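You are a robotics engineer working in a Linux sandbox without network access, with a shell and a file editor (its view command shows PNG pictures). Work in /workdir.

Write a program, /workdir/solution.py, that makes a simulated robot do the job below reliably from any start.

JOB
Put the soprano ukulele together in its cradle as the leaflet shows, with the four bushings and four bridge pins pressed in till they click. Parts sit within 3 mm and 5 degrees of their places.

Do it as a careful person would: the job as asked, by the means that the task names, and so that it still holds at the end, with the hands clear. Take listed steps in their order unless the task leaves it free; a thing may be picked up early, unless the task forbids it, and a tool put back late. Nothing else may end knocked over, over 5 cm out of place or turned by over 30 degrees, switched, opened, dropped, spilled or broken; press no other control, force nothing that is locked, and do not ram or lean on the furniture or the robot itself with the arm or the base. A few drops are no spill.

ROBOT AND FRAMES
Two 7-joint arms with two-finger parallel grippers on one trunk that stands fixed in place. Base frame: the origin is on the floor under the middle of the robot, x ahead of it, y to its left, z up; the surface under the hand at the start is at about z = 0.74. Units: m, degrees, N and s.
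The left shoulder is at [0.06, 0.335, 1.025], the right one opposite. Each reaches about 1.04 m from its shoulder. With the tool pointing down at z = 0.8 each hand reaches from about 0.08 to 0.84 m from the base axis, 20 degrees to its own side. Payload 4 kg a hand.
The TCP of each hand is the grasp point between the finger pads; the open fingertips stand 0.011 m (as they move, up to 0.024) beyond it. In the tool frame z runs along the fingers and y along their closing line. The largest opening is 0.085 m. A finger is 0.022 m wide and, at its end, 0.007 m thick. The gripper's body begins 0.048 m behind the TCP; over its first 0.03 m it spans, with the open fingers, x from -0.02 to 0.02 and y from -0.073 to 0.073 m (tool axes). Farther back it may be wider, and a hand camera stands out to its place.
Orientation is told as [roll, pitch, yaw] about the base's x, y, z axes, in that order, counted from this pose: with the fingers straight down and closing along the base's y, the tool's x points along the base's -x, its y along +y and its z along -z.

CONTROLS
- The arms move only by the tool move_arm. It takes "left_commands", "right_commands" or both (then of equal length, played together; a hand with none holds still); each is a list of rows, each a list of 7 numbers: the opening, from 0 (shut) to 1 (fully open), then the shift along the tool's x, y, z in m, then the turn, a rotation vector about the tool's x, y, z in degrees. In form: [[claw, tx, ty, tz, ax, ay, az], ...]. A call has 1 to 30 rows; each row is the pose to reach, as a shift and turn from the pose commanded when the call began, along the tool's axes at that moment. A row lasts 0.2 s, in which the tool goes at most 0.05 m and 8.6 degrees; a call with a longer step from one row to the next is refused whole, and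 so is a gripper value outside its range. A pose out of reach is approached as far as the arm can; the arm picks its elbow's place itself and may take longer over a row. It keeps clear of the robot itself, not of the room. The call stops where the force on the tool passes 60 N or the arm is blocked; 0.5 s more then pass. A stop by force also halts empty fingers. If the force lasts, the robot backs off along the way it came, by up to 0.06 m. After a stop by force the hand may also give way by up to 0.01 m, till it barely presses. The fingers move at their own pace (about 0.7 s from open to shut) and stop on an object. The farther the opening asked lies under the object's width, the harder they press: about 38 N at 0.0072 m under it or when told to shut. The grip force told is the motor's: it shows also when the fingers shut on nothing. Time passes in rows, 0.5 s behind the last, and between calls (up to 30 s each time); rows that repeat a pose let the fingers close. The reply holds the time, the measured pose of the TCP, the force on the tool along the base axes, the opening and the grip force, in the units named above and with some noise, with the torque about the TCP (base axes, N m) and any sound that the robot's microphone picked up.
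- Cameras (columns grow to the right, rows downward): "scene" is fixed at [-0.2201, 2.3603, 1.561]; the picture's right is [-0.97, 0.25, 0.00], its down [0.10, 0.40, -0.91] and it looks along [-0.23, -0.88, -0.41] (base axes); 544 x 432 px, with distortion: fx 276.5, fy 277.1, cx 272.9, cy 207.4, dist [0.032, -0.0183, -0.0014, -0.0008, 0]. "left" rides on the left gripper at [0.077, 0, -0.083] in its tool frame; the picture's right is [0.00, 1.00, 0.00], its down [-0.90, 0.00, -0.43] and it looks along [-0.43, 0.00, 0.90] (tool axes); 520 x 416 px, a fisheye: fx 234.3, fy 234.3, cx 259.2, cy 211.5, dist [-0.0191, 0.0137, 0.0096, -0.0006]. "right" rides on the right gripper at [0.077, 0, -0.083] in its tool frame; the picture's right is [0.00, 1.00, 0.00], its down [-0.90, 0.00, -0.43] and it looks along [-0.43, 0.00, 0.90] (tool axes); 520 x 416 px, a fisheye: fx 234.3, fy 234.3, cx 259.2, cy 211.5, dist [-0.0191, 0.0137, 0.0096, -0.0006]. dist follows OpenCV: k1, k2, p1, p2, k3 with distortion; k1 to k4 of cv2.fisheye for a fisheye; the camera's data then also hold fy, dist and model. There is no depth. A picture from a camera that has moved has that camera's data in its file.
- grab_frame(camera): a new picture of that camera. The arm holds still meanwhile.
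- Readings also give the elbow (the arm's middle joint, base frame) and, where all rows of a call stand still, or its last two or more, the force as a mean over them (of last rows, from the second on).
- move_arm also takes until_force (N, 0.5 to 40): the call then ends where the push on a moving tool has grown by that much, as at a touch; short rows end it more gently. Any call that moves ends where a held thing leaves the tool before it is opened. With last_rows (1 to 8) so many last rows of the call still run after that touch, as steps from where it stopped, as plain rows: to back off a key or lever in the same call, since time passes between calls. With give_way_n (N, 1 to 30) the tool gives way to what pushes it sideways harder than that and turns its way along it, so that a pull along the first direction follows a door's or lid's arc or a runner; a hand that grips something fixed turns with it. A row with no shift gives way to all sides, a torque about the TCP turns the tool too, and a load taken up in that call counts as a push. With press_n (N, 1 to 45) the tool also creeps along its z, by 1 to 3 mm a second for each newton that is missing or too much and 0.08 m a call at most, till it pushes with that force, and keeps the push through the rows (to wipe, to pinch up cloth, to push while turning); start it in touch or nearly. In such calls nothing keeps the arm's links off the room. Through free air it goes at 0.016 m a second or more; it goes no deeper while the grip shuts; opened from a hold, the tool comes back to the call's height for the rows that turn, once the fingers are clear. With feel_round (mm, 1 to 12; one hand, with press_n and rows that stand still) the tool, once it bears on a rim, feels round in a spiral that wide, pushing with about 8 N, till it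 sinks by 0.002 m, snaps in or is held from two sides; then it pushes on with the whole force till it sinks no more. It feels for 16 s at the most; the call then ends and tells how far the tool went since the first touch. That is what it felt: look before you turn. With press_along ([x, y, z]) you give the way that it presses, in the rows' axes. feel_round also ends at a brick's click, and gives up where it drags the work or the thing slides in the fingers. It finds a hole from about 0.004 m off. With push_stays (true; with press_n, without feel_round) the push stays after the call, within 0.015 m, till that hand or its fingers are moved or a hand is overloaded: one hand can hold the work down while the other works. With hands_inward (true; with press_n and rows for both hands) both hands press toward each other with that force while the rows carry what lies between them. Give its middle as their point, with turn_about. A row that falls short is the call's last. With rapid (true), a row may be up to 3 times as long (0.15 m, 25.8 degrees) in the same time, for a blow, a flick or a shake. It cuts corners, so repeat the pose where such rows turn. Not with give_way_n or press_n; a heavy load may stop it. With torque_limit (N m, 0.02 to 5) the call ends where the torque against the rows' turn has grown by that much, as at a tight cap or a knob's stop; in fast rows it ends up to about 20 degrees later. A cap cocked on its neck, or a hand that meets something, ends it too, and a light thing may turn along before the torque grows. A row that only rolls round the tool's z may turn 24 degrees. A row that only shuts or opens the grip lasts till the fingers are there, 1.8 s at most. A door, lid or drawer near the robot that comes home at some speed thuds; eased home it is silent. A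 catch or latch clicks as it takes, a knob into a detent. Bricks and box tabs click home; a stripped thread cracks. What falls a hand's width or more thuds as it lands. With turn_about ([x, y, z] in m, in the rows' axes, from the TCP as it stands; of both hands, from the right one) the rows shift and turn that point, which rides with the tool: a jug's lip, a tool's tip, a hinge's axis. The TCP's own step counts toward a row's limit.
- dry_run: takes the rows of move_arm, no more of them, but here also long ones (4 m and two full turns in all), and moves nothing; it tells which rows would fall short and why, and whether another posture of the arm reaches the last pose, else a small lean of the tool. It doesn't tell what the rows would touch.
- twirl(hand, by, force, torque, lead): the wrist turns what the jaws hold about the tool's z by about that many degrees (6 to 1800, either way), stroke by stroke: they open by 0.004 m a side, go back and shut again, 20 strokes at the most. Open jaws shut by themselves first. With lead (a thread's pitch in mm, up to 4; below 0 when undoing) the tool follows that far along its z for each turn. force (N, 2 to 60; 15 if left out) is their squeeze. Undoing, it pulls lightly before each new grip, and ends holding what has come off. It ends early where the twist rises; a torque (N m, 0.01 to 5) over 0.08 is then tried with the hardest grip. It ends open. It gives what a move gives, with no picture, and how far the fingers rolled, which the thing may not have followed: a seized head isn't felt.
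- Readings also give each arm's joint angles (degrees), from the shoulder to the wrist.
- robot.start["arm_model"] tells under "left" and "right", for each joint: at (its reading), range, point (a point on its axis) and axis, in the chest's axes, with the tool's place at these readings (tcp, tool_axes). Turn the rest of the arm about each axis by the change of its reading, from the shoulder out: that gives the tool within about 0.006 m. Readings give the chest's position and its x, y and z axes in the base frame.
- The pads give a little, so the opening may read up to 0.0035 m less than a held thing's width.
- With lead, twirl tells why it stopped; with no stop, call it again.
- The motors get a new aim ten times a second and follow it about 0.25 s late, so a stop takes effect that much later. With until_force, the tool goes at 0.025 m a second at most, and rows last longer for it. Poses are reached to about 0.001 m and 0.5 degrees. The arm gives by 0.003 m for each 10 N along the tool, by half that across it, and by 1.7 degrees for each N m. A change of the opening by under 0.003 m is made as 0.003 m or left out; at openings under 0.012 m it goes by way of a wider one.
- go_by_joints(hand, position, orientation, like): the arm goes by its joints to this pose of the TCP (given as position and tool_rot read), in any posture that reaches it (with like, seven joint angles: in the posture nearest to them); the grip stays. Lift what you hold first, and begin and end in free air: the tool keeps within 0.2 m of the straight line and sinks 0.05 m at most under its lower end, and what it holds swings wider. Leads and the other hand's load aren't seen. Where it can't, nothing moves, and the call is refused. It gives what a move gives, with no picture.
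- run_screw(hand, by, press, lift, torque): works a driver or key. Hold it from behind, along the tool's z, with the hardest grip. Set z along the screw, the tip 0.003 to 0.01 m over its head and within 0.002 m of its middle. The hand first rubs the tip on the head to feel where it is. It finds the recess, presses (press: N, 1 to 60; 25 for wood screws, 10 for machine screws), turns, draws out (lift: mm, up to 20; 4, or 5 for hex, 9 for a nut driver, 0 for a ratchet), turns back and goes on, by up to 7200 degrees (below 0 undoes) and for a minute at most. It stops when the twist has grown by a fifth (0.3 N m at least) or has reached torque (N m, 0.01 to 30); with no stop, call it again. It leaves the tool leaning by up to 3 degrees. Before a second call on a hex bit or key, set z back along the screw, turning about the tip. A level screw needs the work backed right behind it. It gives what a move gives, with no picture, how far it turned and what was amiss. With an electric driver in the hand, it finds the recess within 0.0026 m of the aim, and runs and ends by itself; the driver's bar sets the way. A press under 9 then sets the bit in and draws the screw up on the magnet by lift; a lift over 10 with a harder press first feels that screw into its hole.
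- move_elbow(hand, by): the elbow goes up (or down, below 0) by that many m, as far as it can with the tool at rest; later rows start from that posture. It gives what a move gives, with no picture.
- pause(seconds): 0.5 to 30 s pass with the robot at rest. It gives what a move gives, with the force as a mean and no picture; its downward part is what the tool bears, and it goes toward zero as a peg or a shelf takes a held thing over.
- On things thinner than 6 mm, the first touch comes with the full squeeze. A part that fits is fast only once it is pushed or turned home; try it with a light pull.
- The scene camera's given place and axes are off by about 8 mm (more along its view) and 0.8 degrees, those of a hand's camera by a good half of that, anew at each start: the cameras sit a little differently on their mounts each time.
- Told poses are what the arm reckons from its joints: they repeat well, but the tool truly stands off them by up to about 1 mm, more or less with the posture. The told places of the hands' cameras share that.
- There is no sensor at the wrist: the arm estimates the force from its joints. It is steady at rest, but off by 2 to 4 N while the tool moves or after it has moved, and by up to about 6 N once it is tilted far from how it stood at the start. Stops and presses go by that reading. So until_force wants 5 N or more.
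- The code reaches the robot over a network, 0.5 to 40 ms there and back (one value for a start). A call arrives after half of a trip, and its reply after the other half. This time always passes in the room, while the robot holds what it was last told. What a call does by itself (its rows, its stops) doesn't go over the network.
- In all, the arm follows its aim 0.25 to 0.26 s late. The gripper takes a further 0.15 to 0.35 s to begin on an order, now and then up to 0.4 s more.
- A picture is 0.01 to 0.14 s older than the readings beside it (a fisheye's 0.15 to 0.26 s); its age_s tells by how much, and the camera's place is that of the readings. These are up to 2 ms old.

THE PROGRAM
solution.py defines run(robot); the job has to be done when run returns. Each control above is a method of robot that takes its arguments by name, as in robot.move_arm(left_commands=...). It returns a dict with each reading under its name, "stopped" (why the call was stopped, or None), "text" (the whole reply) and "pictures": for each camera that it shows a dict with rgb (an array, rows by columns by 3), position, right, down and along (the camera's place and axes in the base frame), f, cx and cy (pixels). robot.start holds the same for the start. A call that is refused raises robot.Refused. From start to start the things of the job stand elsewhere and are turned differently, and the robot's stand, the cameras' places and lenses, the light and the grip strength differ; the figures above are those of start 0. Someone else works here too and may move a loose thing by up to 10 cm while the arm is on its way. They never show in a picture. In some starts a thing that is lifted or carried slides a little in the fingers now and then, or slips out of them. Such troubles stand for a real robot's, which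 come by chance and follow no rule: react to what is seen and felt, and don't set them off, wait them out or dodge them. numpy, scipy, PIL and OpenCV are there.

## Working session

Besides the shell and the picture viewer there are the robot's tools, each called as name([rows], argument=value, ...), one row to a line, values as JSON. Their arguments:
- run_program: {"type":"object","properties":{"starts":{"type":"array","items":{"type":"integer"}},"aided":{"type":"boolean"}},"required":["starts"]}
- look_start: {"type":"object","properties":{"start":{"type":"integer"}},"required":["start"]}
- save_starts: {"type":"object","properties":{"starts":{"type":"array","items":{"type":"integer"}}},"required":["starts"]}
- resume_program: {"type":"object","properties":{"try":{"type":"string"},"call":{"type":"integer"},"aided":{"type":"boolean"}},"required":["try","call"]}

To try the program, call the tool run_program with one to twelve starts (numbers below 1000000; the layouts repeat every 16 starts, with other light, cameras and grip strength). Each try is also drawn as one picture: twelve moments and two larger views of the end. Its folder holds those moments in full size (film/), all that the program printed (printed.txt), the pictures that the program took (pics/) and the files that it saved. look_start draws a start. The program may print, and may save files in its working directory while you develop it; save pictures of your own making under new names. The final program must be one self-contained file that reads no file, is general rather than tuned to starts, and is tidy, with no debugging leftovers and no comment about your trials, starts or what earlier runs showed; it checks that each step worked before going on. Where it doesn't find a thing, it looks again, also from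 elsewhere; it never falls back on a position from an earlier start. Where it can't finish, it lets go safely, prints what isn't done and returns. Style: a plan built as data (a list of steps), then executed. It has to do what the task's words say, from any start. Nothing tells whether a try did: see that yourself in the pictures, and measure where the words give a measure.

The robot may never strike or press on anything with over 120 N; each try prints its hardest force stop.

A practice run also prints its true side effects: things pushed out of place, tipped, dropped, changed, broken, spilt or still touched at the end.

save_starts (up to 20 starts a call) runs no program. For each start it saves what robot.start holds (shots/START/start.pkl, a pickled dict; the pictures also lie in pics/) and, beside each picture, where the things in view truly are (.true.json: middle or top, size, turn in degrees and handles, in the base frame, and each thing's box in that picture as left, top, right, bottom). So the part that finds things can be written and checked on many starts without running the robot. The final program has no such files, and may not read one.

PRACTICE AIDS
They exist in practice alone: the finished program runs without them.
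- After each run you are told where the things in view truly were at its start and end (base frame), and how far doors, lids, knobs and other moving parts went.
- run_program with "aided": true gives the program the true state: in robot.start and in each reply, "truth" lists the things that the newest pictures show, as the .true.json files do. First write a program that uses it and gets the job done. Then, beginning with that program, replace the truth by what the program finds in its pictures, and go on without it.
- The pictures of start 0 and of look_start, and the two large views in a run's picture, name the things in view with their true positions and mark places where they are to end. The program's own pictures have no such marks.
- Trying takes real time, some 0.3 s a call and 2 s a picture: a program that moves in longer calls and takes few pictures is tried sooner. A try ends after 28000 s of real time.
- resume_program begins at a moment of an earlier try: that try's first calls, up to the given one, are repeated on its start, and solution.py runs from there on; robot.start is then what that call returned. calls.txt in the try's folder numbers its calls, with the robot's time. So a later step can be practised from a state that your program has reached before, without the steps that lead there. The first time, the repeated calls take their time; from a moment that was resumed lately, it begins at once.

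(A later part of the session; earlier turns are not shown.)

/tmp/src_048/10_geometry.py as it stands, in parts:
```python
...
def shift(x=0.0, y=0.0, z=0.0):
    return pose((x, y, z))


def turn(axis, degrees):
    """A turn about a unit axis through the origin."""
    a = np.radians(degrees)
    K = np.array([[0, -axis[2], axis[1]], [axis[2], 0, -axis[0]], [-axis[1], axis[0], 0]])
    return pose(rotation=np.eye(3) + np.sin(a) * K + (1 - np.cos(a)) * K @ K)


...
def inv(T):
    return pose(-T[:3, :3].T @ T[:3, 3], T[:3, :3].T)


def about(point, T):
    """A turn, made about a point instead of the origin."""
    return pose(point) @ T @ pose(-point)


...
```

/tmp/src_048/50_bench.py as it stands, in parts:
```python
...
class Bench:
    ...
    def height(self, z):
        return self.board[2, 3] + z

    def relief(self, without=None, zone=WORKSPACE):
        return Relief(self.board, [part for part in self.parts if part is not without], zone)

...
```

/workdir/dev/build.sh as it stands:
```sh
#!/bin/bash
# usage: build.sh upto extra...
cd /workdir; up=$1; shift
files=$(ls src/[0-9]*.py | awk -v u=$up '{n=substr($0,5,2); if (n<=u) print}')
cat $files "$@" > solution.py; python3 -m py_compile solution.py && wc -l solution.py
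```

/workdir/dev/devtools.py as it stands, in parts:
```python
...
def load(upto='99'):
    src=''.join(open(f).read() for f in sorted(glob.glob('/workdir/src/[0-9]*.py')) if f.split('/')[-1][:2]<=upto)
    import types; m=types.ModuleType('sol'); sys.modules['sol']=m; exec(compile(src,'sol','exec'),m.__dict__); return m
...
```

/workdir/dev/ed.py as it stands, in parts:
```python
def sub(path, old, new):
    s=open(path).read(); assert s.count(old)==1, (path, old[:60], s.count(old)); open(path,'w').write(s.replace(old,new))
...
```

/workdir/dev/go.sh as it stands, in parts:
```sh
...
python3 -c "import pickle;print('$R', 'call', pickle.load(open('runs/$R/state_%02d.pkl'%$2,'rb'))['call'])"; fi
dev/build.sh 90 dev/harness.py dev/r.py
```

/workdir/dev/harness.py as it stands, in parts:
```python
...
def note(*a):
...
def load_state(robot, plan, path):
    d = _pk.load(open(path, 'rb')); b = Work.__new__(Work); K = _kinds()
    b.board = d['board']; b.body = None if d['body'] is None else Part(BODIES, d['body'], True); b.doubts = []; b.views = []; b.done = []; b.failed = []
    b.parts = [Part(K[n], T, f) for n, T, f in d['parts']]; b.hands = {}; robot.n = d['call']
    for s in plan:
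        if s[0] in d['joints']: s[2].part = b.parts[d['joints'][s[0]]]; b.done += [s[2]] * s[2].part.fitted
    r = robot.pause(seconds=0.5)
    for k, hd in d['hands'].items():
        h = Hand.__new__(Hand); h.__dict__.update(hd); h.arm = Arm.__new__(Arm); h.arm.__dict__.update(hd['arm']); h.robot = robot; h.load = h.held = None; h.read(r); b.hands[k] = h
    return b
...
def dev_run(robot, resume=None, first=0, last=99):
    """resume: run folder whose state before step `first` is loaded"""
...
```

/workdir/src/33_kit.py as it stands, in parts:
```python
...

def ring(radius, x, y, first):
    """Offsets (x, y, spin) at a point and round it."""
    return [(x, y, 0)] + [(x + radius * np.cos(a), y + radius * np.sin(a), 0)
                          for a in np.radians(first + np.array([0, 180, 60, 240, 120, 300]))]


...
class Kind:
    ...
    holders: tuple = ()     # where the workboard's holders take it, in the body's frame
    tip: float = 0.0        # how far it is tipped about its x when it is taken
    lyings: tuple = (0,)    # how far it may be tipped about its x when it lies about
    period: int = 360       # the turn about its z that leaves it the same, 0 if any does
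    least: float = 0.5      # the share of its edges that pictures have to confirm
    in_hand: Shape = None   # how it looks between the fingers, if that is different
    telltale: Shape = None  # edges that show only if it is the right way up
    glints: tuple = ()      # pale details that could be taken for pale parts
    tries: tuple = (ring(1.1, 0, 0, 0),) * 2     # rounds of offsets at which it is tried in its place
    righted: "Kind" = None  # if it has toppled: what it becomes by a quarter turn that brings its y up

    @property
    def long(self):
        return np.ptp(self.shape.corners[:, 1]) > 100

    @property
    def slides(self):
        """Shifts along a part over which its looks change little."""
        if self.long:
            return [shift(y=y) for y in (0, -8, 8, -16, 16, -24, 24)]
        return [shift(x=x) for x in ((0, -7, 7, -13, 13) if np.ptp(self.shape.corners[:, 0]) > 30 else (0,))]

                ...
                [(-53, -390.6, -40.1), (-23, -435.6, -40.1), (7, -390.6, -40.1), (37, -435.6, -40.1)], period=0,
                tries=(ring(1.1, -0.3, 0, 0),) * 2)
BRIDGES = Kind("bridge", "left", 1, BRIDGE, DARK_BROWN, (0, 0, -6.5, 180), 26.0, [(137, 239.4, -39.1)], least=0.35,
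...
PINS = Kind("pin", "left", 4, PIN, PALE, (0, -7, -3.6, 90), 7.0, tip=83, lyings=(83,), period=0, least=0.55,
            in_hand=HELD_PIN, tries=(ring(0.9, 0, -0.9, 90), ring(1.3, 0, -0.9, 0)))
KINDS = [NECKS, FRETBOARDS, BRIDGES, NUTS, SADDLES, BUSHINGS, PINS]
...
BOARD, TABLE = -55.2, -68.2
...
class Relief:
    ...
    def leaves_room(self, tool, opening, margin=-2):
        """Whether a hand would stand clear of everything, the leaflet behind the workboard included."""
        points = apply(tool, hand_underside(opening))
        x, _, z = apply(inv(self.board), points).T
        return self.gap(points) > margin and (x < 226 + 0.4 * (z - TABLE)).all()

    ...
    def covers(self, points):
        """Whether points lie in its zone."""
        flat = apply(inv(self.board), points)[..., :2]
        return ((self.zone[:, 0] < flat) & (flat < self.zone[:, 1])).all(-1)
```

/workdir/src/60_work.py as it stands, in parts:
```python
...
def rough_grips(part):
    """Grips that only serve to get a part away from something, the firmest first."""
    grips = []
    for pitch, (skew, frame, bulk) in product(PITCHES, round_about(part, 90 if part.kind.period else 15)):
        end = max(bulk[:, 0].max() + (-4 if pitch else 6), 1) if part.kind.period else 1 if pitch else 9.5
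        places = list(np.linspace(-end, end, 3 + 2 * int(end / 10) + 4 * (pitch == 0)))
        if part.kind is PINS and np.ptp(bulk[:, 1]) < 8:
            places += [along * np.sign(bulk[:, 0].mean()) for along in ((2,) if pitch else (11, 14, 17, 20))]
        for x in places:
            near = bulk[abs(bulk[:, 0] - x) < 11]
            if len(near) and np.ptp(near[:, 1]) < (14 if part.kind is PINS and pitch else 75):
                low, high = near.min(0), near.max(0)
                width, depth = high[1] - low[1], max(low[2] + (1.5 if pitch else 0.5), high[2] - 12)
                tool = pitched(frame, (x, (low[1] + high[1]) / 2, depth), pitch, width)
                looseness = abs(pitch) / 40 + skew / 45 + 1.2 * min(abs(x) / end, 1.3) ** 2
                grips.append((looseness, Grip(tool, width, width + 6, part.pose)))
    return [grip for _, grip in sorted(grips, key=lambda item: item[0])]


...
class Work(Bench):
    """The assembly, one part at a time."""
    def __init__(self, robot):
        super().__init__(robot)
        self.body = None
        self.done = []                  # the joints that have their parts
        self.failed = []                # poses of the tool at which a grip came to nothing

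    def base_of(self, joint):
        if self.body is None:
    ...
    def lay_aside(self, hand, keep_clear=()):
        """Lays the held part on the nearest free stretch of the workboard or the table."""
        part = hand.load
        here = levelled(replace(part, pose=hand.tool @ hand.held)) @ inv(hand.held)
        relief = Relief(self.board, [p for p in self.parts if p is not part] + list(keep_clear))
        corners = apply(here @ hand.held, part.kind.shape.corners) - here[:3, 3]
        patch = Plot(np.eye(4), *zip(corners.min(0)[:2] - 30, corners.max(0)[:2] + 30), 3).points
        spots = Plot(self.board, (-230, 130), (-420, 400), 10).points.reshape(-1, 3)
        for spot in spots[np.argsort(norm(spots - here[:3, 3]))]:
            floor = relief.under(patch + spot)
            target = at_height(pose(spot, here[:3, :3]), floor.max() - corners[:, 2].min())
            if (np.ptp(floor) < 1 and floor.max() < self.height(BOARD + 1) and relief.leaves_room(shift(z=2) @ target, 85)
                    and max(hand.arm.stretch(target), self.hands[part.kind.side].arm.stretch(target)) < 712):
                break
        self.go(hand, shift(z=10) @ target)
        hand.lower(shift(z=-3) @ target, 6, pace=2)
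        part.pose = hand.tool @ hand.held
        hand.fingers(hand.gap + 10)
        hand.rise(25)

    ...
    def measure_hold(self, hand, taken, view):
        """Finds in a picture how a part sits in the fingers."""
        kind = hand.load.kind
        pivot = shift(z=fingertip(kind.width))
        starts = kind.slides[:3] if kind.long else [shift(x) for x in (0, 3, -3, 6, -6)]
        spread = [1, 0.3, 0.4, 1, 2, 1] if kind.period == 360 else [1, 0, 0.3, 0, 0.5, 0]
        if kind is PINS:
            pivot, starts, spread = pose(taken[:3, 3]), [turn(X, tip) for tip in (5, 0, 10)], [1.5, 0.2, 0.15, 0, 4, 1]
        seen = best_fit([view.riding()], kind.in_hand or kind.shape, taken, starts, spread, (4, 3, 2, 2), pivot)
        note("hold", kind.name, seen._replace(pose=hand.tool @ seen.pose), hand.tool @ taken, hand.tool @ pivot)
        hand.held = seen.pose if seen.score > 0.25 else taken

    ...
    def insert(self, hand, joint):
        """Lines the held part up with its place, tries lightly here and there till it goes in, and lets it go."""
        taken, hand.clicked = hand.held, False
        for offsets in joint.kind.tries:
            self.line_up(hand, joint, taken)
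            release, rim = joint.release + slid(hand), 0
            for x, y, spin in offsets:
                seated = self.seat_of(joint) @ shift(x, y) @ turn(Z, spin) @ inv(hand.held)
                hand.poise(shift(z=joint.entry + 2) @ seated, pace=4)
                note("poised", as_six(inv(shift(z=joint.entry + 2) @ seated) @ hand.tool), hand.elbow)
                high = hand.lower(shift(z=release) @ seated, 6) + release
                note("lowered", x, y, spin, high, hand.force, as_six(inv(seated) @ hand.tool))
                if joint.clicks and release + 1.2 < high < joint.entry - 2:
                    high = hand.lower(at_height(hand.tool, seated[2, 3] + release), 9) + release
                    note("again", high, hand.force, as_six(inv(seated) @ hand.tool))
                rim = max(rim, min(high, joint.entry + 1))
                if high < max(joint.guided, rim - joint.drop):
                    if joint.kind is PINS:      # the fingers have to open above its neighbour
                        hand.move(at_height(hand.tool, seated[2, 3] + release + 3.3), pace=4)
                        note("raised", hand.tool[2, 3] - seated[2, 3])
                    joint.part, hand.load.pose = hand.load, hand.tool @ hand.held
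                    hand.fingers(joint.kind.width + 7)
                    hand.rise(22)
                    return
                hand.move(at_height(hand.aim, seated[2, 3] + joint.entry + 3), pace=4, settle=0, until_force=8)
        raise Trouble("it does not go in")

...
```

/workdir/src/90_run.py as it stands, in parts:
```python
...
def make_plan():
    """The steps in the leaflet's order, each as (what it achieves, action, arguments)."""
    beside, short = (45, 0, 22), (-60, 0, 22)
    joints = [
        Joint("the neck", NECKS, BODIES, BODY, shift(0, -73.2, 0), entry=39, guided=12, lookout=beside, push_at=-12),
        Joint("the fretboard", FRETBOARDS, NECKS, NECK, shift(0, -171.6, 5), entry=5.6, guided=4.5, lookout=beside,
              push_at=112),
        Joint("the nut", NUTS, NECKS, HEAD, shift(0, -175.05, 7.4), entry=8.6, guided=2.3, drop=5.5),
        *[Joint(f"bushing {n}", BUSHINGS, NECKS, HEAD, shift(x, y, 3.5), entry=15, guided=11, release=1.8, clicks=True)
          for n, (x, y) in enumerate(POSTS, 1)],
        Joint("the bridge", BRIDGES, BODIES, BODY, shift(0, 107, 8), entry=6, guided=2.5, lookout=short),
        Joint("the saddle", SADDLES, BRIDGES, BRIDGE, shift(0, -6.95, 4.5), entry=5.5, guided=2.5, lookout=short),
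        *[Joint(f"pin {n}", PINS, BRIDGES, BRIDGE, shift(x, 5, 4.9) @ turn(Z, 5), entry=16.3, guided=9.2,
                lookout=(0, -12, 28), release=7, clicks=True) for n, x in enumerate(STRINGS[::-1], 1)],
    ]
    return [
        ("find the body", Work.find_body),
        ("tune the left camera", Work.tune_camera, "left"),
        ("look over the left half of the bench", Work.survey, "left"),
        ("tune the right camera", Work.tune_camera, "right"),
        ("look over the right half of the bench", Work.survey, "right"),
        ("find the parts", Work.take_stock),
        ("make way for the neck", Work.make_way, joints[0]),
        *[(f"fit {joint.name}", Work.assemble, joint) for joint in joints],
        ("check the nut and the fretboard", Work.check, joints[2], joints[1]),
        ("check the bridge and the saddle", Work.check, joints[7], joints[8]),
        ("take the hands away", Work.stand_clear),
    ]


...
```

```bash
cd /workdir; cp -r src /tmp/src_051; cat dev/ed.py; cat > /tmp/p.py <<'EOF'
import sys; sys.path.insert(0, 'dev')
from ed import sub
sub('src/33_kit.py', '''def ring(radius, x, y, first):
    """Offsets (x, y, spin) at a point and round it."""
    return [(x, y, 0)] + [(x + radius * np.cos(a), y + radius * np.sin(a), 0)
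                          for a in np.radians(first + np.array([0, 180, 60, 240, 120, 300]))]
''', '''def honeycomb(pitch, x, y, first):
    """Two rounds of offsets (x, y, spin) at a point and round it, the second reaching farther."""
    inner, outer = ([(x + radius * np.cos(a), y + radius * np.sin(a), 0)
                     for a in np.radians(angle + np.array([0, 180, 60, 240, 120, 300]))]
                    for radius, angle in ((pitch, first), (1.73 * pitch, first + 90)))
    return [(x, y, 0)] + inner, [(x, y, 0)] + outer + inner
''')
sub('src/33_kit.py', "tries: tuple = (ring(1.1, 0, 0, 0),) * 2     # rounds", "tries: tuple = honeycomb(1.1, 0, 0, 0)      # rounds")
sub('src/33_kit.py', "tries=(ring(1.1, -0.3, 0, 0),) * 2)", "tries=honeycomb(1.1, -0.3, 0, 0))")
sub('src/33_kit.py', "tries=(ring(0.9, 0, -0.9, 90), ring(1.3, 0, -0.9, 0)))", "tries=honeycomb(1.0, 0, -0.4, 90))")
sub('src/60_work.py', '''        self.failed = []                # poses of the tool at which a grip came to nothing
''', '''        self.failed = []                # poses of the tool at which a grip came to nothing
        self.bias = {}                  # for each kind, how far from the first try the last part went in
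''')
sub('src/60_work.py', '''            for x, y, spin in offsets:
                seated''', '''            for x, y, spin in np.add(offsets, self.bias.get(joint.kind, 0)):
                seated''')
sub('src/60_work.py', '''                    joint.part, hand.load.pose = hand.load, hand.tool @ hand.held
''', '''                    joint.part, hand.load.pose = hand.load, hand.tool @ hand.held
                    self.bias[joint.kind] = np.clip(np.subtract((x, y, spin), offsets[0]), -0.8, 0.8)
''')
sub('src/60_work.py', '''        starts = kind.slides[:3] if kind.long else [shift(x) for x in (0, 3, -3, 6, -6)]
        spread = [1, 0.3, 0.4, 1, 2, 1] if kind.period == 360 else [1, 0, 0.3, 0, 0.5, 0]
        if kind is PINS:
''', '''        starts = [shift(x) for x in (0, 3, -3, 6, -6)]
        spread = [1, 0.3, 0.4, 1, 2, 1] if kind.period == 360 else [1, 0, 0.3, 0, 0.5, 0]
        if kind.long:
            swings = [about((inv(taken) @ pivot)[:3, 3], turn(X, angle)) for angle in (-7, 7, -14, 14, -21, 21)]
            starts = kind.slides[:3] + swings
        if kind is PINS:
''')
sub('src/60_work.py', '''                width, depth = high[1] - low[1], max(low[2] + (1.5 if pitch else 0.5), high[2] - 12)
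''', '''                shoulder = min(near[abs(near[:, 1] - side) < 2, 2].max() for side in (low[1], high[1]))
                width, depth = high[1] - low[1], max(low[2] + (1.5 if pitch else 0.5), shoulder - 12)
''')
sub('src/60_work.py', '''            if (np.ptp(floor) < 1 and floor.max() < self.height(BOARD + 1) and relief.leaves_room(shift(z=2) @ target, 85)
''', '''            if (np.ptp(floor) < 1 and floor.max() < self.height(BOARD + 1) and relief.covers(patch + spot).all()
                    and relief.leaves_room(shift(z=2) @ target, 85)
''')
sub('src/90_run.py', '''("check the bridge and the saddle", Work.check, joints[7], joints[8]),''', '''("check the saddle", Work.check, joints[8]),''')
sub('dev/harness.py', "b.failed = []", "b.failed = []; b.bias = {}")
EOF
python3 /tmp/p.py; cat dev/r_drop.py dev/r_plant.py; cat dev/t_room.py | head -40; cat dev/dig.py
```

```text
def sub(path, old, new):
    s=open(path).read(); assert s.count(old)==1, (path, old[:60], s.count(old)); open(path,'w').write(s.replace(old,new))
def between(path, a, b, new):
    s=open(path).read(); i=s.index(a); j=s.index(b,i) if b else len(s); open(path,'w').write(s[:i]+new+s[j:])
def run(robot):
    rng = np.random.default_rng(int(abs(sum(robot.start['left_position'])) * 1e4) + SEED)
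    DEV['drop'] = {k: rng.integers(0, top, n).tolist() for k, (n, top) in PLAN.items()}
    DEV['skip'] = SKIP; DEV['quiet'] = True; note('DROPS', DEV['drop'])
    dev_run(robot, None, 0, LAST)
SEED = 2
PLAN = {'the neck': (1, 16), 'the fretboard': (2, 16), 'the nut': (1, 16), 'bushing 1': (2, 14), 'the bridge': (1, 16), 'the saddle': (2, 14), 'pin 1': (2, 30)}
SKIP, LAST = (11, 12, 13), 16
def run(robot):
    rng = np.random.default_rng(int(abs(sum(robot.start['left_position'])) * 1e4) + SEED); u = rng.uniform; s = lambda: rng.choice([-1, 1])
    DEV['drop'] = {
        'the neck': [(u(60, 120), u(-230, -200), -5)],
        'the fretboard': [(u(95, 115), u(-40, 20), 5)],
        'the nut': [(s() * u(28, 40), u(-260, -200), 5)],
        'bushing 1': [(s() * u(10, 40), u(-350, -270), 10) for _ in range(2)],
        'the bridge': [(u(40, 90), u(165, 190), 5)],
        'the saddle': [(u(-40, 30), u(162, 172), 5)],
        'pin 1': [(u(-50, 50), u(160, 170), 5) for _ in range(2)]}
    DEV['skip'] = SKIP; DEV['quiet'] = True; note('DROPS', DEV['drop'])
    dev_run(robot, None, 0, LAST)
SEED = 2
SKIP, LAST = (), 22
"""t_room.py RUN kind step N [hug]: which grips parts get at random places"""
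import sys,time; sys.path.insert(0,'dev')
from devtools import *
from multiprocessing import Pool
cv2.setNumThreads(0); m=load(); m.note=lambda *a:None
def state(run,n):
    d=pickle.load(open(glob.glob('runs/%s*/state_%02d.pkl'%(run,n))[0],'rb')); K={k.name:k for k in m.KINDS}
    w=m.Work.__new__(m.Work); w.board=d['board']; w.failed=[]; w.parts=[m.Part(K[n],T,f) for n,T,f in d['parts'] if n in K]; w.hands={}
    for k,hd in d['hands'].items():
        h=m.Hand.__new__(m.Hand); h.__dict__.update(hd); h.arm=m.Arm.__new__(m.Arm); h.arm.__dict__.update(hd['arm']); w.hands[k]=h
    return w
def trial(a):
    seed,name,hug=a; rng=np.random.default_rng(seed); w=W; kind=[k for k in m.KINDS if k.name==name][0]
    while True:
        form=kind.forms[rng.integers(len(kind.forms))]
        x,y=rng.uniform(-130,200),(rng.uniform(60,330) if kind.side=='left' else rng.uniform(-480,-200))
        if kind.long: y=rng.uniform(-150,100)
        T=w.board@m.shift(x,y)@m.turn(m.Z,rng.uniform(-20,20) if kind.long else rng.uniform(0,360))@form.lying(form.lyings[0])
        pts=m.apply(T,form.shape.bulk); u=R.under(pts)
        if np.ptp(u)<0.1 and (u[0]-w.board[2,3]<-50 or abs(u[0]-w.board[2,3])<0.1):
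            if not hug or max(R.under(pts+hug*d).max() for d in np.c_[m.disc(1),np.zeros(24)])>u[0]+5: break
    p=m.Part(form,m.shift(z=u[0]-w.board[2,3])@T); t0=time.time()
    try: g=w.choose_grip(w.hands[kind.side],p); r=0 if g.proper else 1 if g.way is None else 2
    except m.Trouble: r=3
    return x,y,m.heading(p.pose[:,0]),r,time.time()-t0,m.hull(m.apply(m.inv(w.board)@p.pose,form.shape.corners))
if __name__=='__main__':
    run,N,hug=sys.argv[1],int(sys.argv[3]),float(sys.argv[4]); ims=[]
    for ns in sys.argv[2].split(','):
        name,step=ns.split(':'); W=state(run,int(step)); W.parts=[p for p in W.parts if p.fitted or p.kind.name!=name]; R=W.relief()
        with Pool(2) as P: r=P.map_async(trial,[(s,name,hug) for s in range(N)],1).get(500)
        print(name,np.bincount([q[3] for q in r],minlength=4),'time',np.percentile([q[4] for q in r],[50,90,100]),flush=True)
        im=cv2.cvtColor(np.uint8(np.clip((R.heights+70)*2.5,0,255)),cv2.COLOR_GRAY2RGB)
        for q in r: cv2.polylines(im,[np.int32((q[5]-R.CORNER)/R.CELL)],True,[(0,200,0),(255,220,0),(0,150,255),(255,0,0)][q[3]],2)
        y0,y1=(800,1570) if name in('fretboard','neck') else (1280,2050) if r[0][1]>0 else (230,1000)
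        ims.append(cv2.resize(im[y0:y1,330:1100],(520,520),interpolation=cv2.INTER_AREA))
    mont(ims,3,'v/a.png')
"""dig.py RUN STEP [N]: compact story of a step"""
import sys,re,glob
for f in sorted(glob.glob('runs/%s*/notes.txt'%sys.argv[1])):
    steps=[int(s) for s in sys.argv[2].split(',')]; N=int(sys.argv[3]) if len(sys.argv)>3 else 14; step=-1; out=[]
    for l in open(f):
        g=re.search(r'==== step (\d+)',l)
        if g: step=int(g.group(1))
        if step not in steps: continue
        n,t,r=l[:4].strip(),l[5:11],re.sub(r'\s+',' ',l[12:]).strip().replace('[ ','[').replace('. ',' ').replace('.]',']')
        if r.startswith(('SEARCH','STOCK','BELIEF')):
            r=re.sub(r' views.*','',r).replace('SEARCH','S').replace('BELIEF','B').replace("'",'')
            if r.count('): (')>2 and '[]' not in r:
                import numpy as np
                b=np.array([float(x) for x in re.search(r'\[(-?\d+) (-?\d+) (-?\d+)\]',r).groups()]); T=eval(r[r.index('{'):r.index('}')+1]); k=min(T,key=lambda k:np.linalg.norm(k-b))
                r=r[:r.index('{')]+str((k,T[k]))+r[r.index('}')+1:]
            if r.startswith('B') and out and out[-1].startswith('B') and r[:25]==out[-1][:25]: continue
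            out.append(r[:150])
        elif r.startswith('PRINT'): out.append('! '+r.split(':',1)[-1][:40])
        elif r.startswith(('grip','drag ')): out.append(n+' '+re.sub(r'(\.\d)\d',r'\1',r))
        elif r.startswith('> stopped') and 'touch' not in r and 'push' not in r: out.append(r[:70])
        elif r.startswith(('RECOV','====')): out.append(r[:22])
    print('##',f.split('/')[1],len(out)); print('\n'.join('  '+o for o in out[:N]))
```

```bash
cd /workdir; cat > dev/r_fb.py <<'EOF'
def run(robot):
    rng = np.random.default_rng(int(abs(sum(robot.start['left_position'])) * 1e4) + SEED); u = rng.uniform; s = lambda: rng.choice([-1, 1])
    DEV['drop'] = {'the fretboard': [(u(95, 135), u(-40, 60), 5), int(rng.integers(0, 14))]}
    DEV['skip'] = SKIP; DEV['quiet'] = True; note('DROPS', DEV['drop'])
    dev_run(robot, None, 0, LAST)
SEED = 5
SKIP, LAST = (), 8
EOF
dev/build.sh 90 dev/harness.py dev/r_fb.py
```

```text
2252 solution.py
```

run_program(starts=[16,17,18,19,20,21,22,23,24,25], aided=true)

```text
start 16: the program ran to its end; ended at 289 s after 174 calls; force stops 0; side effects: none; picture: runs/052_start16/film.png
truly, at the start (base frame, m): ukulele neck middle [0.64, -0.124, 0.77], turned -175.0 degrees; fretboard middle [0.735, 0.12, 0.765], turned -90.0 degrees; bone nut middle [0.725, -0.365, 0.766], turned -90.0 degrees; bridge middle [0.72, 0.3, 0.765], turned -90.0 degrees; bone saddle middle [0.56, 0.26, 0.766], turned -90.0 degrees; bridge pin middle [0.533, 0.374, 0.743], turned -163.0 degrees; bridge pin middle [0.466, 0.342, 0.743], turned 66.0 degrees; bridge pin middle [0.46, 0.261, 0.743], turned 117.0 degrees; tuner bushing middle [0.53, -0.33, 0.764], turned -90.0 degrees; tuner bushing middle [0.56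, -0.375, 0.764], turned -90.0 degrees; soprano ukulele body middle [0.583, 0.105, 0.784], turned -90.0 degrees; ukulele workboard middle [0.635, -0.03, 0.767], turned -90.0 degrees
truly, at the end (base frame, m): ukulele neck middle [0.583, -0.14, 0.794], turned -90.0 degrees; fretboard middle [0.583, -0.078, 0.81], turned -90.0 degrees; bone nut middle [0.725, -0.365, 0.766], turned -90.0 degrees; bridge middle [0.72, 0.3, 0.765], turned -90.0 degrees; tuner bushing middle [0.53, -0.33, 0.764], turned -90.0 degrees; tuner bushing middle [0.56, -0.375, 0.764], turned -90.0 degrees; tuner bushing middle [0.59, -0.33, 0.764], turned -90.0 degrees; tuner bushing middle [0.62, -0.375, 0.764], turned -90.0 degrees; ukulele workboard middle [0.635, -0.03, 0.767], turned -90.0 degrees; soprano ukulele body middle [0.583, 0.105, 0.784], turned -90.0 degrees; ukulele leaflet middle [0.91, 0.0, 0.873], turned -92.0 degrees; teal t-shirt middle [0.608, -0.681, 0.772], its own corners (two of the hem, then the upper outer ends) [[0.529, -0.685, 0.741], [0.601, -0.677, 0.741], [0.657, -0.779, 0.741], [0.553, -0.604, 0.741]], the middle of its top edge [0.692, -0.703, 0.745], 20% lying open; packing board middle [0.525, -0.03, 0.441], turned -90.0 degrees

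start 17: the program ran to its end; ended at 1269 s after 814 calls; force stops 0; side effects: none; picture: runs/052_start17/film.png
truly, at the start (base frame, m): ukulele neck middle [0.778, -0.225, 0.779], turned -90.0 degrees; fretboard middle [0.785, 0.071, 0.765], turned -90.0 degrees; bone nut middle [0.775, -0.415, 0.766], turned -90.0 degrees; bridge middle [0.77, 0.25, 0.765], turned -90.0 degrees; bone saddle middle [0.61, 0.21, 0.766], turned -90.0 degrees; bridge pin middle [0.504, 0.289, 0.743], turned 54.0 degrees; bridge pin middle [0.51, 0.245, 0.743], turned 180.0 degrees; bridge pin middle [0.612, 0.285, 0.756], turned 142.0 degrees; tuner bushing middle [0.58, -0.38, 0.764], turned -90.0 degrees; tuner bushing middle [0.61, -0.425, 0.764], turned -90.0 degrees; tuner bushing middle [0.64, -0.38, 0.764], turned -90.0 degrees; tuner bushing middle [0.67, -0.425, 0.764], turned -90.0 degrees; soprano ukulele body middle [0.633, 0.055, 0.784], turned -90.0 degrees; ukulele workboard middle [0.685, -0.08, 0.767], turned -90.0 degrees
truly, at the end (base frame, m): ukulele neck middle [0.634, -0.19, 0.794], turned -90.0 degrees; fretboard middle [0.493, -0.037, 0.742], turned -90.0 degrees; bone nut middle [0.775, -0.415, 0.766], turned -90.0 degrees; bridge middle [0.77, 0.25, 0.765], turned -90.0 degrees; bone saddle middle [0.61, 0.21, 0.766], turned -90.0 degrees; bridge pin middle [0.504, 0.289, 0.743], turned 54.0 degrees; bridge pin middle [0.51, 0.245, 0.743], turned 180.0 degrees; bridge pin middle [0.613, 0.285, 0.756], turned 78.0 degrees; bridge pin middle [0.644, 0.288, 0.756], turned -15.0 degrees; tuner bushing middle [0.58, -0.38, 0.764], turned -90.0 degrees; tuner bushing middle [0.61, -0.425, 0.764], turned -90.0 degrees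; tuner bushing middle [0.64, -0.38, 0.764], turned -90.0 degrees; tuner bushing middle [0.67, -0.425, 0.764], turned -90.0 degrees; yellow lead middle [0.415, 0.668, 0.743]; red lead middle [0.344, 0.668, 0.743]; blue lead middle [0.484, 0.667, 0.743]
Could not fit the fretboard: it went wrong every time.
Could not fit the fretboard: it went wrong every time.

start 18: the program ran to its end; ended at 323 s after 191 calls; force stops 0; side effects: none; picture: runs/052_start18/film.png
truly, at the start (base frame, m): ukulele neck middle [0.705, -0.191, 0.77], turned -1.0 degrees; fretboard middle [0.785, 0.121, 0.765], turned -90.0 degrees; bone nut middle [0.775, -0.365, 0.766], turned -90.0 degrees; bridge middle [0.77, 0.3, 0.765], turned -90.0 degrees; bone saddle middle [0.61, 0.26, 0.766], turned -90.0 degrees; bridge pin middle [0.512, 0.256, 0.743], turned -19.0 degrees; bridge pin middle [0.546, 0.241, 0.756], turned 123.0 degrees; tuner bushing middle [0.58, -0.33, 0.764], turned -90.0 degrees; soprano ukulele body middle [0.633, 0.105, 0.784], turned -90.0 degrees; ukulele workboard middle [0.685, -0.03, 0.767], turned -90.0 degrees
truly, at the end (base frame, m): ukulele neck middle [0.633, -0.14, 0.794], turned -90.0 degrees; fretboard middle [0.633, -0.078, 0.81], turned -90.0 degrees; bone nut middle [0.775, -0.365, 0.766], turned -90.0 degrees; bridge middle [0.77, 0.3, 0.765], turned -90.0 degrees; tuner bushing middle [0.58, -0.33, 0.764], turned -90.0 degrees; tuner bushing middle [0.61, -0.375, 0.764], turned -90.0 degrees; tuner bushing middle [0.64, -0.33, 0.764], turned -90.0 degrees; tuner bushing middle [0.67, -0.375, 0.764], turned -90.0 degrees; ukulele workboard middle [0.685, -0.03, 0.767], turned -90.0 degrees; soprano ukulele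 body middle [0.633, 0.105, 0.784], turned -90.0 degrees; ukulele leaflet middle [0.968, -0.012, 0.873], turned -89.0 degrees; teal t-shirt middle [0.658, -0.68, 0.772], its own corners (two of the hem, then the upper outer ends) [[0.579, -0.685, 0.741], [0.651, -0.676, 0.741], [0.708, -0.779, 0.741], [0.604, -0.604, 0.741]], the middle of its top edge [0.742, -0.703, 0.745], 20% lying open

start 19: the program ran to its end; ended at 479 s after 334 calls; force stops 0; side effects: none; picture: runs/052_start19/film.png
truly, at the start (base frame, m): ukulele neck middle [0.728, -0.175, 0.779], turned -90.0 degrees; fretboard middle [0.735, 0.121, 0.765], turned -90.0 degrees; bone nut middle [0.725, -0.365, 0.766], turned -90.0 degrees; bridge middle [0.72, 0.3, 0.765], turned -90.0 degrees; bone saddle middle [0.56, 0.26, 0.766], turned -90.0 degrees; bridge pin middle [0.455, 0.364, 0.743], turned 66.0 degrees; tuner bushing middle [0.53, -0.33, 0.764], turned -90.0 degrees; tuner bushing middle [0.56, -0.375, 0.764], turned -90.0 degrees; tuner bushing middle [0.59, -0.33, 0.764], turned -90.0 degrees; tuner bushing middle [0.62, -0.375, 0.764], turned -90.0 degrees; soprano ukulele body middle [0.583, 0.105, 0.784], turned -90.0 degrees; ukulele workboard middle [0.635, -0.03, 0.767], turned -90.0 degrees
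truly, at the end (base frame, m): ukulele neck middle [0.583, -0.14, 0.794], turned -90.0 degrees; fretboard middle [0.583, -0.077, 0.81], turned -89.0 degrees; bone nut middle [0.725, -0.365, 0.766], turned -90.0 degrees; bridge middle [0.72, 0.299, 0.765], turned -83.0 degrees; bridge pin middle [0.583, 0.4, 0.743], turned 62.0 degrees; tuner bushing middle [0.53, -0.33, 0.764], turned -90.0 degrees; tuner bushing middle [0.56, -0.375, 0.764], turned -90.0 degrees; tuner bushing middle [0.59, -0.33, 0.764], turned -90.0 degrees; tuner bushing middle [0.62, -0.375, 0.764], turned -90.0 degrees; ukulele workboard middle [0.635, -0.03, 0.767], turned -90.0 degrees; soprano ukulele body middle [0.583, 0.106, 0.784], turned -90.0 degrees; ukulele leaflet middle [0.913, 0.041, 0.873], turned -90.0 degrees; teal t-shirt middle [0.608, -0.68, 0.772], its own corners (two of the hem, then the upper outer ends) [[0.529, -0.685, 0.741], [0.601, -0.676, 0.741], [0.658, -0.779, 0.741], [0.554, -0.604, 0.741]], the middle of its top edge [0.692, -0.703, 0.745], 20% lying open

start 20: the program ran to its end; ended at 525 s after 290 calls; force stops 0; side effects: none; picture: runs/052_start20/film.png
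truly, at the start (base frame, m): ukulele neck middle [0.728, -0.175, 0.779], turned -90.0 degrees; fretboard middle [0.735, 0.121, 0.765], turned -90.0 degrees; bone nut middle [0.725, -0.365, 0.766], turned -90.0 degrees; bridge middle [0.72, 0.3, 0.765], turned -90.0 degrees; bone saddle middle [0.56, 0.26, 0.766], turned -90.0 degrees; bridge pin middle [0.467, 0.324, 0.743], turned -135.0 degrees; tuner bushing middle [0.53, -0.33, 0.764], turned -90.0 degrees; tuner bushing middle [0.56, -0.375, 0.764], turned -90.0 degrees; tuner bushing middle [0.59, -0.33, 0.764], turned -90.0 degrees; soprano ukulele body middle [0.583, 0.105, 0.784], turned -90.0 degrees; ukulele workboard middle [0.635, -0.03, 0.767], turned -90.0 degrees
truly, at the end (base frame, m): ukulele neck middle [0.583, -0.14, 0.794], turned -90.0 degrees; fretboard middle [0.583, -0.077, 0.81], turned -90.0 degrees; bone nut middle [0.725, -0.365, 0.766], turned -90.0 degrees; bridge middle [0.72, 0.3, 0.765], turned -90.0 degrees; tuner bushing middle [0.53, -0.33, 0.764], turned -90.0 degrees; tuner bushing middle [0.56, -0.375, 0.764], turned -90.0 degrees; tuner bushing middle [0.59, -0.33, 0.764], turned -90.0 degrees; tuner bushing middle [0.62, -0.375, 0.764], turned -90.0 degrees; ukulele workboard middle [0.635, -0.03, 0.767], turned -90.0 degrees; soprano ukulele body middle [0.583, 0.105, 0.784], turned -90.0 degrees; ukulele leaflet middle [0.905, -0.022, 0.873], turned -92.0 degrees; teal t-shirt middle [0.608, -0.68, 0.772], its own corners (two of the hem, then the upper outer ends) [[0.529, -0.685, 0.741], [0.601, -0.676, 0.741], [0.658, -0.779, 0.741], [0.554, -0.604, 0.741]], the middle of its top edge [0.692, -0.703, 0.745], 20% lying open
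Could not fit the fretboard: the left hand did not get where it was sent.

start 21: the program ran to its end; ended at 1101 s after 582 calls; force stops 0; side effects: none; picture: runs/052_start21/film.png
truly, at the start (base frame, m): ukulele neck middle [0.801, -0.106, 0.77], turned 90.0 degrees; fretboard middle [0.785, 0.22, 0.765], turned -90.0 degrees; bone nut middle [0.775, -0.265, 0.766], turned -90.0 degrees; bridge middle [0.77, 0.4, 0.765], turned -90.0 degrees; bone saddle middle [0.61, 0.36, 0.766], turned -90.0 degrees; tuner bushing middle [0.58, -0.23, 0.764], turned -90.0 degrees; tuner bushing middle [0.61, -0.275, 0.764], turned -90.0 degrees; tuner bushing middle [0.64, -0.23, 0.764], turned -90.0 degrees; tuner bushing middle [0.67, -0.275, 0.764], turned -90.0 degrees; soprano ukulele body middle [0.633, 0.205, 0.784], turned -90.0 degrees; ukulele workboard middle [0.685, 0.07, 0.767], turned -90.0 degrees
truly, at the end (base frame, m): ukulele neck middle [0.634, -0.04, 0.794], turned -90.0 degrees; fretboard middle [0.634, 0.022, 0.81], turned -90.0 degrees; bone nut middle [0.775, -0.265, 0.766], turned -90.0 degrees; bridge middle [0.77, 0.4, 0.765], turned -90.0 degrees; bone saddle middle [0.61, 0.36, 0.766], turned -90.0 degrees; bridge pin middle [0.503, 0.391, 0.743], turned 90.0 degrees; bridge pin middle [0.498, 0.451, 0.743], turned -144.0 degrees; bridge pin middle [0.528, 0.435, 0.743], turned 158.0 degrees; bridge pin middle [0.715, 0.346, 0.756], turned 99.0 degrees; tuner bushing middle [0.58, -0.23, 0.764], turned -90.0 degrees; tuner bushing middle [0.61, -0.275, 0.764], turned -90.0 degrees; tuner bushing middle [0.64, -0.23, 0.764], turned -90.0 degrees; tuner bushing middle [0.67, -0.275, 0.764], turned -90.0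 degrees; yellow plug middle [0.395, 0.713, 0.747], turned 119.0 degrees; yellow plug middle [0.435, 0.713, 0.747], turned 168.0 degrees; red plug middle [0.365, 0.713, 0.747], turned 171.0 degrees
truly, parts that move: care kit box front wall turns from 90 (shut) to 0 (open) degrees: -0 at the start, -0 to -0 on the way, -0 at the end; care kit box inner wall turns from 90 (shut) to 0 (open) degrees: 0 at the start, 0 to 0 on the way, 0 at the end; care kit box back wall turns from 90 (shut) to 0 (open) degrees: -0 at the start, -0 to -0 on the way, -0 at the end; care kit box right front ear turns from 90 (shut) to 0 (open) degrees: -0 at the start, -0 to -0 on the way, -0 at the end; care kit box right side turns from 90 (shut) to 0 (open) degrees: 0 at the start, 0 to 0 on the way, 0 at the end; care kit box right lid wing turns from 90 (shut) to 0 (open) degrees: 0 at the start, 0 to 0 on the way, 0 at the end; care kit box lid turns from 90 (shut) to 0 (open) degrees: 0 at the start, 0 to 0 on the way, 0 at the end; care kit box right back ear turns from 90 (shut) to 0 (open) degrees: 0 at the start, 0 to 0 on the way, 0 at the end
Could not fit the fretboard: no fretboard is in sight.
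Could not fit the fretboard: no fretboard is in sight.

start 22: the program ran to its end; ended at 316 s after 195 calls; force stops 0; side effects: none; picture: runs/052_start22/film.png
truly, at the start (base frame, m): ukulele neck middle [0.728, -0.225, 0.779], turned -90.0 degrees; fretboard middle [0.735, 0.071, 0.765], turned -90.0 degrees; bone nut middle [0.725, -0.415, 0.766], turned -90.0 degrees; bridge middle [0.72, 0.25, 0.765], turned -90.0 degrees; bone saddle middle [0.56, 0.21, 0.766], turned -90.0 degrees; bridge pin middle [0.463, 0.205, 0.743], turned 139.0 degrees; bridge pin middle [0.444, 0.234, 0.743], turned -148.0 degrees; tuner bushing middle [0.53, -0.38, 0.764], turned -90.0 degrees; tuner bushing middle [0.56, -0.425, 0.764], turned -90.0 degrees; tuner bushing middle [0.59, -0.38, 0.764], turned -90.0 degrees; soprano ukulele body middle [0.583, 0.055, 0.784], turned -90.0 degrees; ukulele workboard middle [0.635, -0.08, 0.767], turned -90.0 degrees
truly, at the end (base frame, m): ukulele neck middle [0.583, -0.19, 0.794], turned -90.0 degrees; fretboard middle [0.583, -0.127, 0.81], turned -90.0 degrees; bone nut middle [0.725, -0.415, 0.766], turned -90.0 degrees; bridge middle [0.72, 0.25, 0.765], turned -90.0 degrees; tuner bushing middle [0.53, -0.38, 0.764], turned -90.0 degrees; tuner bushing middle [0.56, -0.425, 0.764], turned -90.0 degrees; tuner bushing middle [0.59, -0.38, 0.764], turned -90.0 degrees; tuner bushing middle [0.62, -0.425, 0.764], turned -90.0 degrees; ukulele workboard middle [0.635, -0.08, 0.767], turned -90.0 degrees; soprano ukulele body middle [0.583, 0.056, 0.784], turned -90.0 degrees; ukulele leaflet middle [0.903, -0.082, 0.873], turned -91.0 degrees; teal t-shirt middle [0.608, -0.73, 0.772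], its own corners (two of the hem, then the upper outer ends) [[0.529, -0.735, 0.741], [0.601, -0.726, 0.741], [0.658, -0.829, 0.741], [0.554, -0.654, 0.741]], the middle of its top edge [0.692, -0.753, 0.745], 20% lying open

start 23: the program ran to its end; ended at 732 s after 395 calls; force stops 0; side effects: none; picture: runs/052_start23/film.png
truly, at the start (base frame, m): ukulele neck middle [0.695, -0.096, 0.77], turned -173.0 degrees; fretboard middle [0.785, 0.17, 0.765], turned -90.0 degrees; bone nut middle [0.775, -0.315, 0.766], turned -90.0 degrees; bridge middle [0.77, 0.35, 0.765], turned -90.0 degrees; bone saddle middle [0.61, 0.31, 0.766], turned -90.0 degrees; bridge pin middle [0.492, 0.274, 0.743], turned 135.0 degrees; bridge pin middle [0.69, 0.391, 0.756], turned 180.0 degrees; tuner bushing middle [0.58, -0.28, 0.764], turned -90.0 degrees; tuner bushing middle [0.61, -0.325, 0.764], turned -90.0 degrees; tuner bushing middle [0.64, -0.28, 0.764], turned -90.0 degrees; tuner bushing middle [0.67, -0.325, 0.764], turned -90.0 degrees; soprano ukulele body middle [0.633, 0.155, 0.784], turned -90.0 degrees; ukulele workboard middle [0.685, 0.02, 0.767], turned -90.0 degrees
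truly, at the end (base frame, m): ukulele neck middle [0.634, -0.09, 0.794], turned -90.0 degrees; fretboard middle [0.394, -0.301, 0.742], turned -94.0 degrees; bone nut middle [0.775, -0.315, 0.766], turned -90.0 degrees; bridge middle [0.77, 0.35, 0.765], turned -90.0 degrees; bone saddle middle [0.61, 0.31, 0.766], turned -90.0 degrees; bridge pin middle [0.613, 0.409, 0.743], turned 79.0 degrees; bridge pin middle [0.492, 0.274, 0.743], turned 135.0 degrees; bridge pin middle [0.612, 0.449, 0.743], turned 152.0 degrees; bridge pin middle [0.69, 0.392, 0.756], turned 116.0 degrees; tuner bushing middle [0.58, -0.28, 0.764], turned -90.0 degrees; tuner bushing middle [0.61, -0.325, 0.764], turned -90.0 degrees; tuner bushing middle [0.64, -0.28, 0.764], turned -90.0 degrees; tuner bushing middle [0.67, -0.325, 0.764], turned -90.0 degrees; yellow plug middle [0.395, 0.663, 0.747], turned 119.0 degrees; red plug middle [0.365, 0.663, 0.747], turned 171.0 degrees; yellow plug middle [0.435, 0.663, 0.747], turned 168.0 degrees
Could not fit the fretboard: no fretboard is in sight.
Could not fit the fretboard: no fretboard is in sight.

start 24: the program ran to its end; ended at 398 s after 228 calls; force stops 0; side effects: none; picture: runs/052_start24/film.png
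truly, at the start (base frame, m): ukulele neck middle [0.778, -0.126, 0.779], turned -90.0 degrees; fretboard middle [0.785, 0.17, 0.765], turned -90.0 degrees; bone nut middle [0.775, -0.315, 0.766], turned -90.0 degrees; bridge middle [0.77, 0.35, 0.765], turned -90.0 degrees; bone saddle middle [0.61, 0.31, 0.766], turned -90.0 degrees; bridge pin middle [0.544, 0.433, 0.743], turned 89.0 degrees; tuner bushing middle [0.58, -0.28, 0.764], turned -90.0 degrees; tuner bushing middle [0.61, -0.325, 0.764], turned -90.0 degrees; tuner bushing middle [0.64, -0.28, 0.764], turned -90.0 degrees; tuner bushing middle [0.67, -0.325, 0.764], turned -90.0 degrees; soprano ukulele body middle [0.633, 0.155, 0.784], turned -90.0 degrees
truly, at the end (base frame, m): ukulele neck middle [0.632, -0.09, 0.794], turned -90.0 degrees; fretboard middle [0.632, -0.028, 0.81], turned -90.0 degrees; bone nut middle [0.775, -0.315, 0.766], turned -90.0 degrees; bridge middle [0.77, 0.35, 0.765], turned -90.0 degrees; bridge pin middle [0.488, 0.025, 0.743], turned 110.0 degrees; tuner bushing middle [0.58, -0.28, 0.764], turned -90.0 degrees; tuner bushing middle [0.61, -0.325, 0.764], turned -90.0 degrees; tuner bushing middle [0.64, -0.28, 0.764], turned -90.0 degrees; tuner bushing middle [0.67, -0.325, 0.764], turned -90.0 degrees; ukulele workboard middle [0.685, 0.02, 0.767], turned -90.0 degrees; soprano ukulele body middle [0.633, 0.155, 0.784], turned -90.0 degrees; ukulele leaflet middle [0.948, 0.026, 0.873], turned -90.0 degrees; teal t-shirt middle [0.658, -0.631, 0.772], its own corners (two of the hem, then the upper outer ends) [[0.579, -0.635, 0.741], [0.651, -0.627, 0.741], [0.707, -0.729, 0.741], [0.603, -0.554, 0.741]], the middle of its top edge [0.742, -0.653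, 0.745], 20% lying open; packing board middle [0.575, 0.02, 0.441], turned -90.0 degrees; care kit box right side middle [0.464, 0.067, 0.449], turned to 0.0 degrees (shut 90.0, open 0.0)
truly, parts that move: care kit box right side turns from 90 (shut) to 0 (open) degrees: 0 at the start, 0 to 0 on the way, 0 at the end

start 25: the program ran to its end; ended at 379 s after 227 calls; force stops 0; side effects: none; picture: runs/052_start25/film.png
truly, at the start (base frame, m): ukulele neck middle [0.728, -0.175, 0.779], turned -90.0 degrees; fretboard middle [0.735, 0.121, 0.765], turned -90.0 degrees; bone nut middle [0.725, -0.365, 0.766], turned -90.0 degrees; bridge middle [0.72, 0.3, 0.765], turned -90.0 degrees; bone saddle middle [0.56, 0.26, 0.766], turned -90.0 degrees; bridge pin middle [0.534, 0.368, 0.743], turned -48.0 degrees; bridge pin middle [0.468, 0.33, 0.743], turned 67.0 degrees; bridge pin middle [0.471, 0.384, 0.743], turned -129.0 degrees; tuner bushing middle [0.53, -0.33, 0.764], turned -90.0 degrees; tuner bushing middle [0.56, -0.375, 0.764], turned -90.0 degrees; tuner bushing middle [0.59, -0.33, 0.764], turned -90.0 degrees; tuner bushing middle [0.62, -0.375, 0.764], turned -90.0 degrees; soprano ukulele body middle [0.583, 0.105, 0.784], turned -90.0 degrees; ukulele workboard middle [0.635, -0.03, 0.767], turned -90.0 degrees
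truly, at the end (base frame, m): ukulele neck middle [0.584, -0.14, 0.794], turned -90.0 degrees; fretboard middle [0.584, -0.078, 0.81], turned -90.0 degrees; bone nut middle [0.725, -0.365, 0.766], turned -90.0 degrees; bridge middle [0.72, 0.3, 0.765], turned -90.0 degrees; tuner bushing middle [0.53, -0.33, 0.764], turned -90.0 degrees; tuner bushing middle [0.56, -0.375, 0.764], turned -90.0 degrees; tuner bushing middle [0.59, -0.33, 0.764], turned -90.0 degrees; tuner bushing middle [0.62, -0.375, 0.764], turned -90.0 degrees; ukulele workboard middle [0.635, -0.03, 0.767], turned -90.0 degrees; soprano ukulele body middle [0.583, 0.105, 0.784], turned -90.0 degrees; ukulele leaflet middle [0.915, -0.006, 0.873], turned -89.0 degrees; teal t-shirt middle [0.608, -0.68, 0.772], its own corners (two of the hem, then the upper outer ends) [[0.529, -0.685, 0.741], [0.601, -0.676, 0.741], [0.658, -0.779, 0.741], [0.554, -0.604, 0.741]], the middle of its top edge [0.692, -0.703, 0.745], 20% lying open; packing board middle [0.525, -0.03, 0.441], turned -90.0 degrees
```

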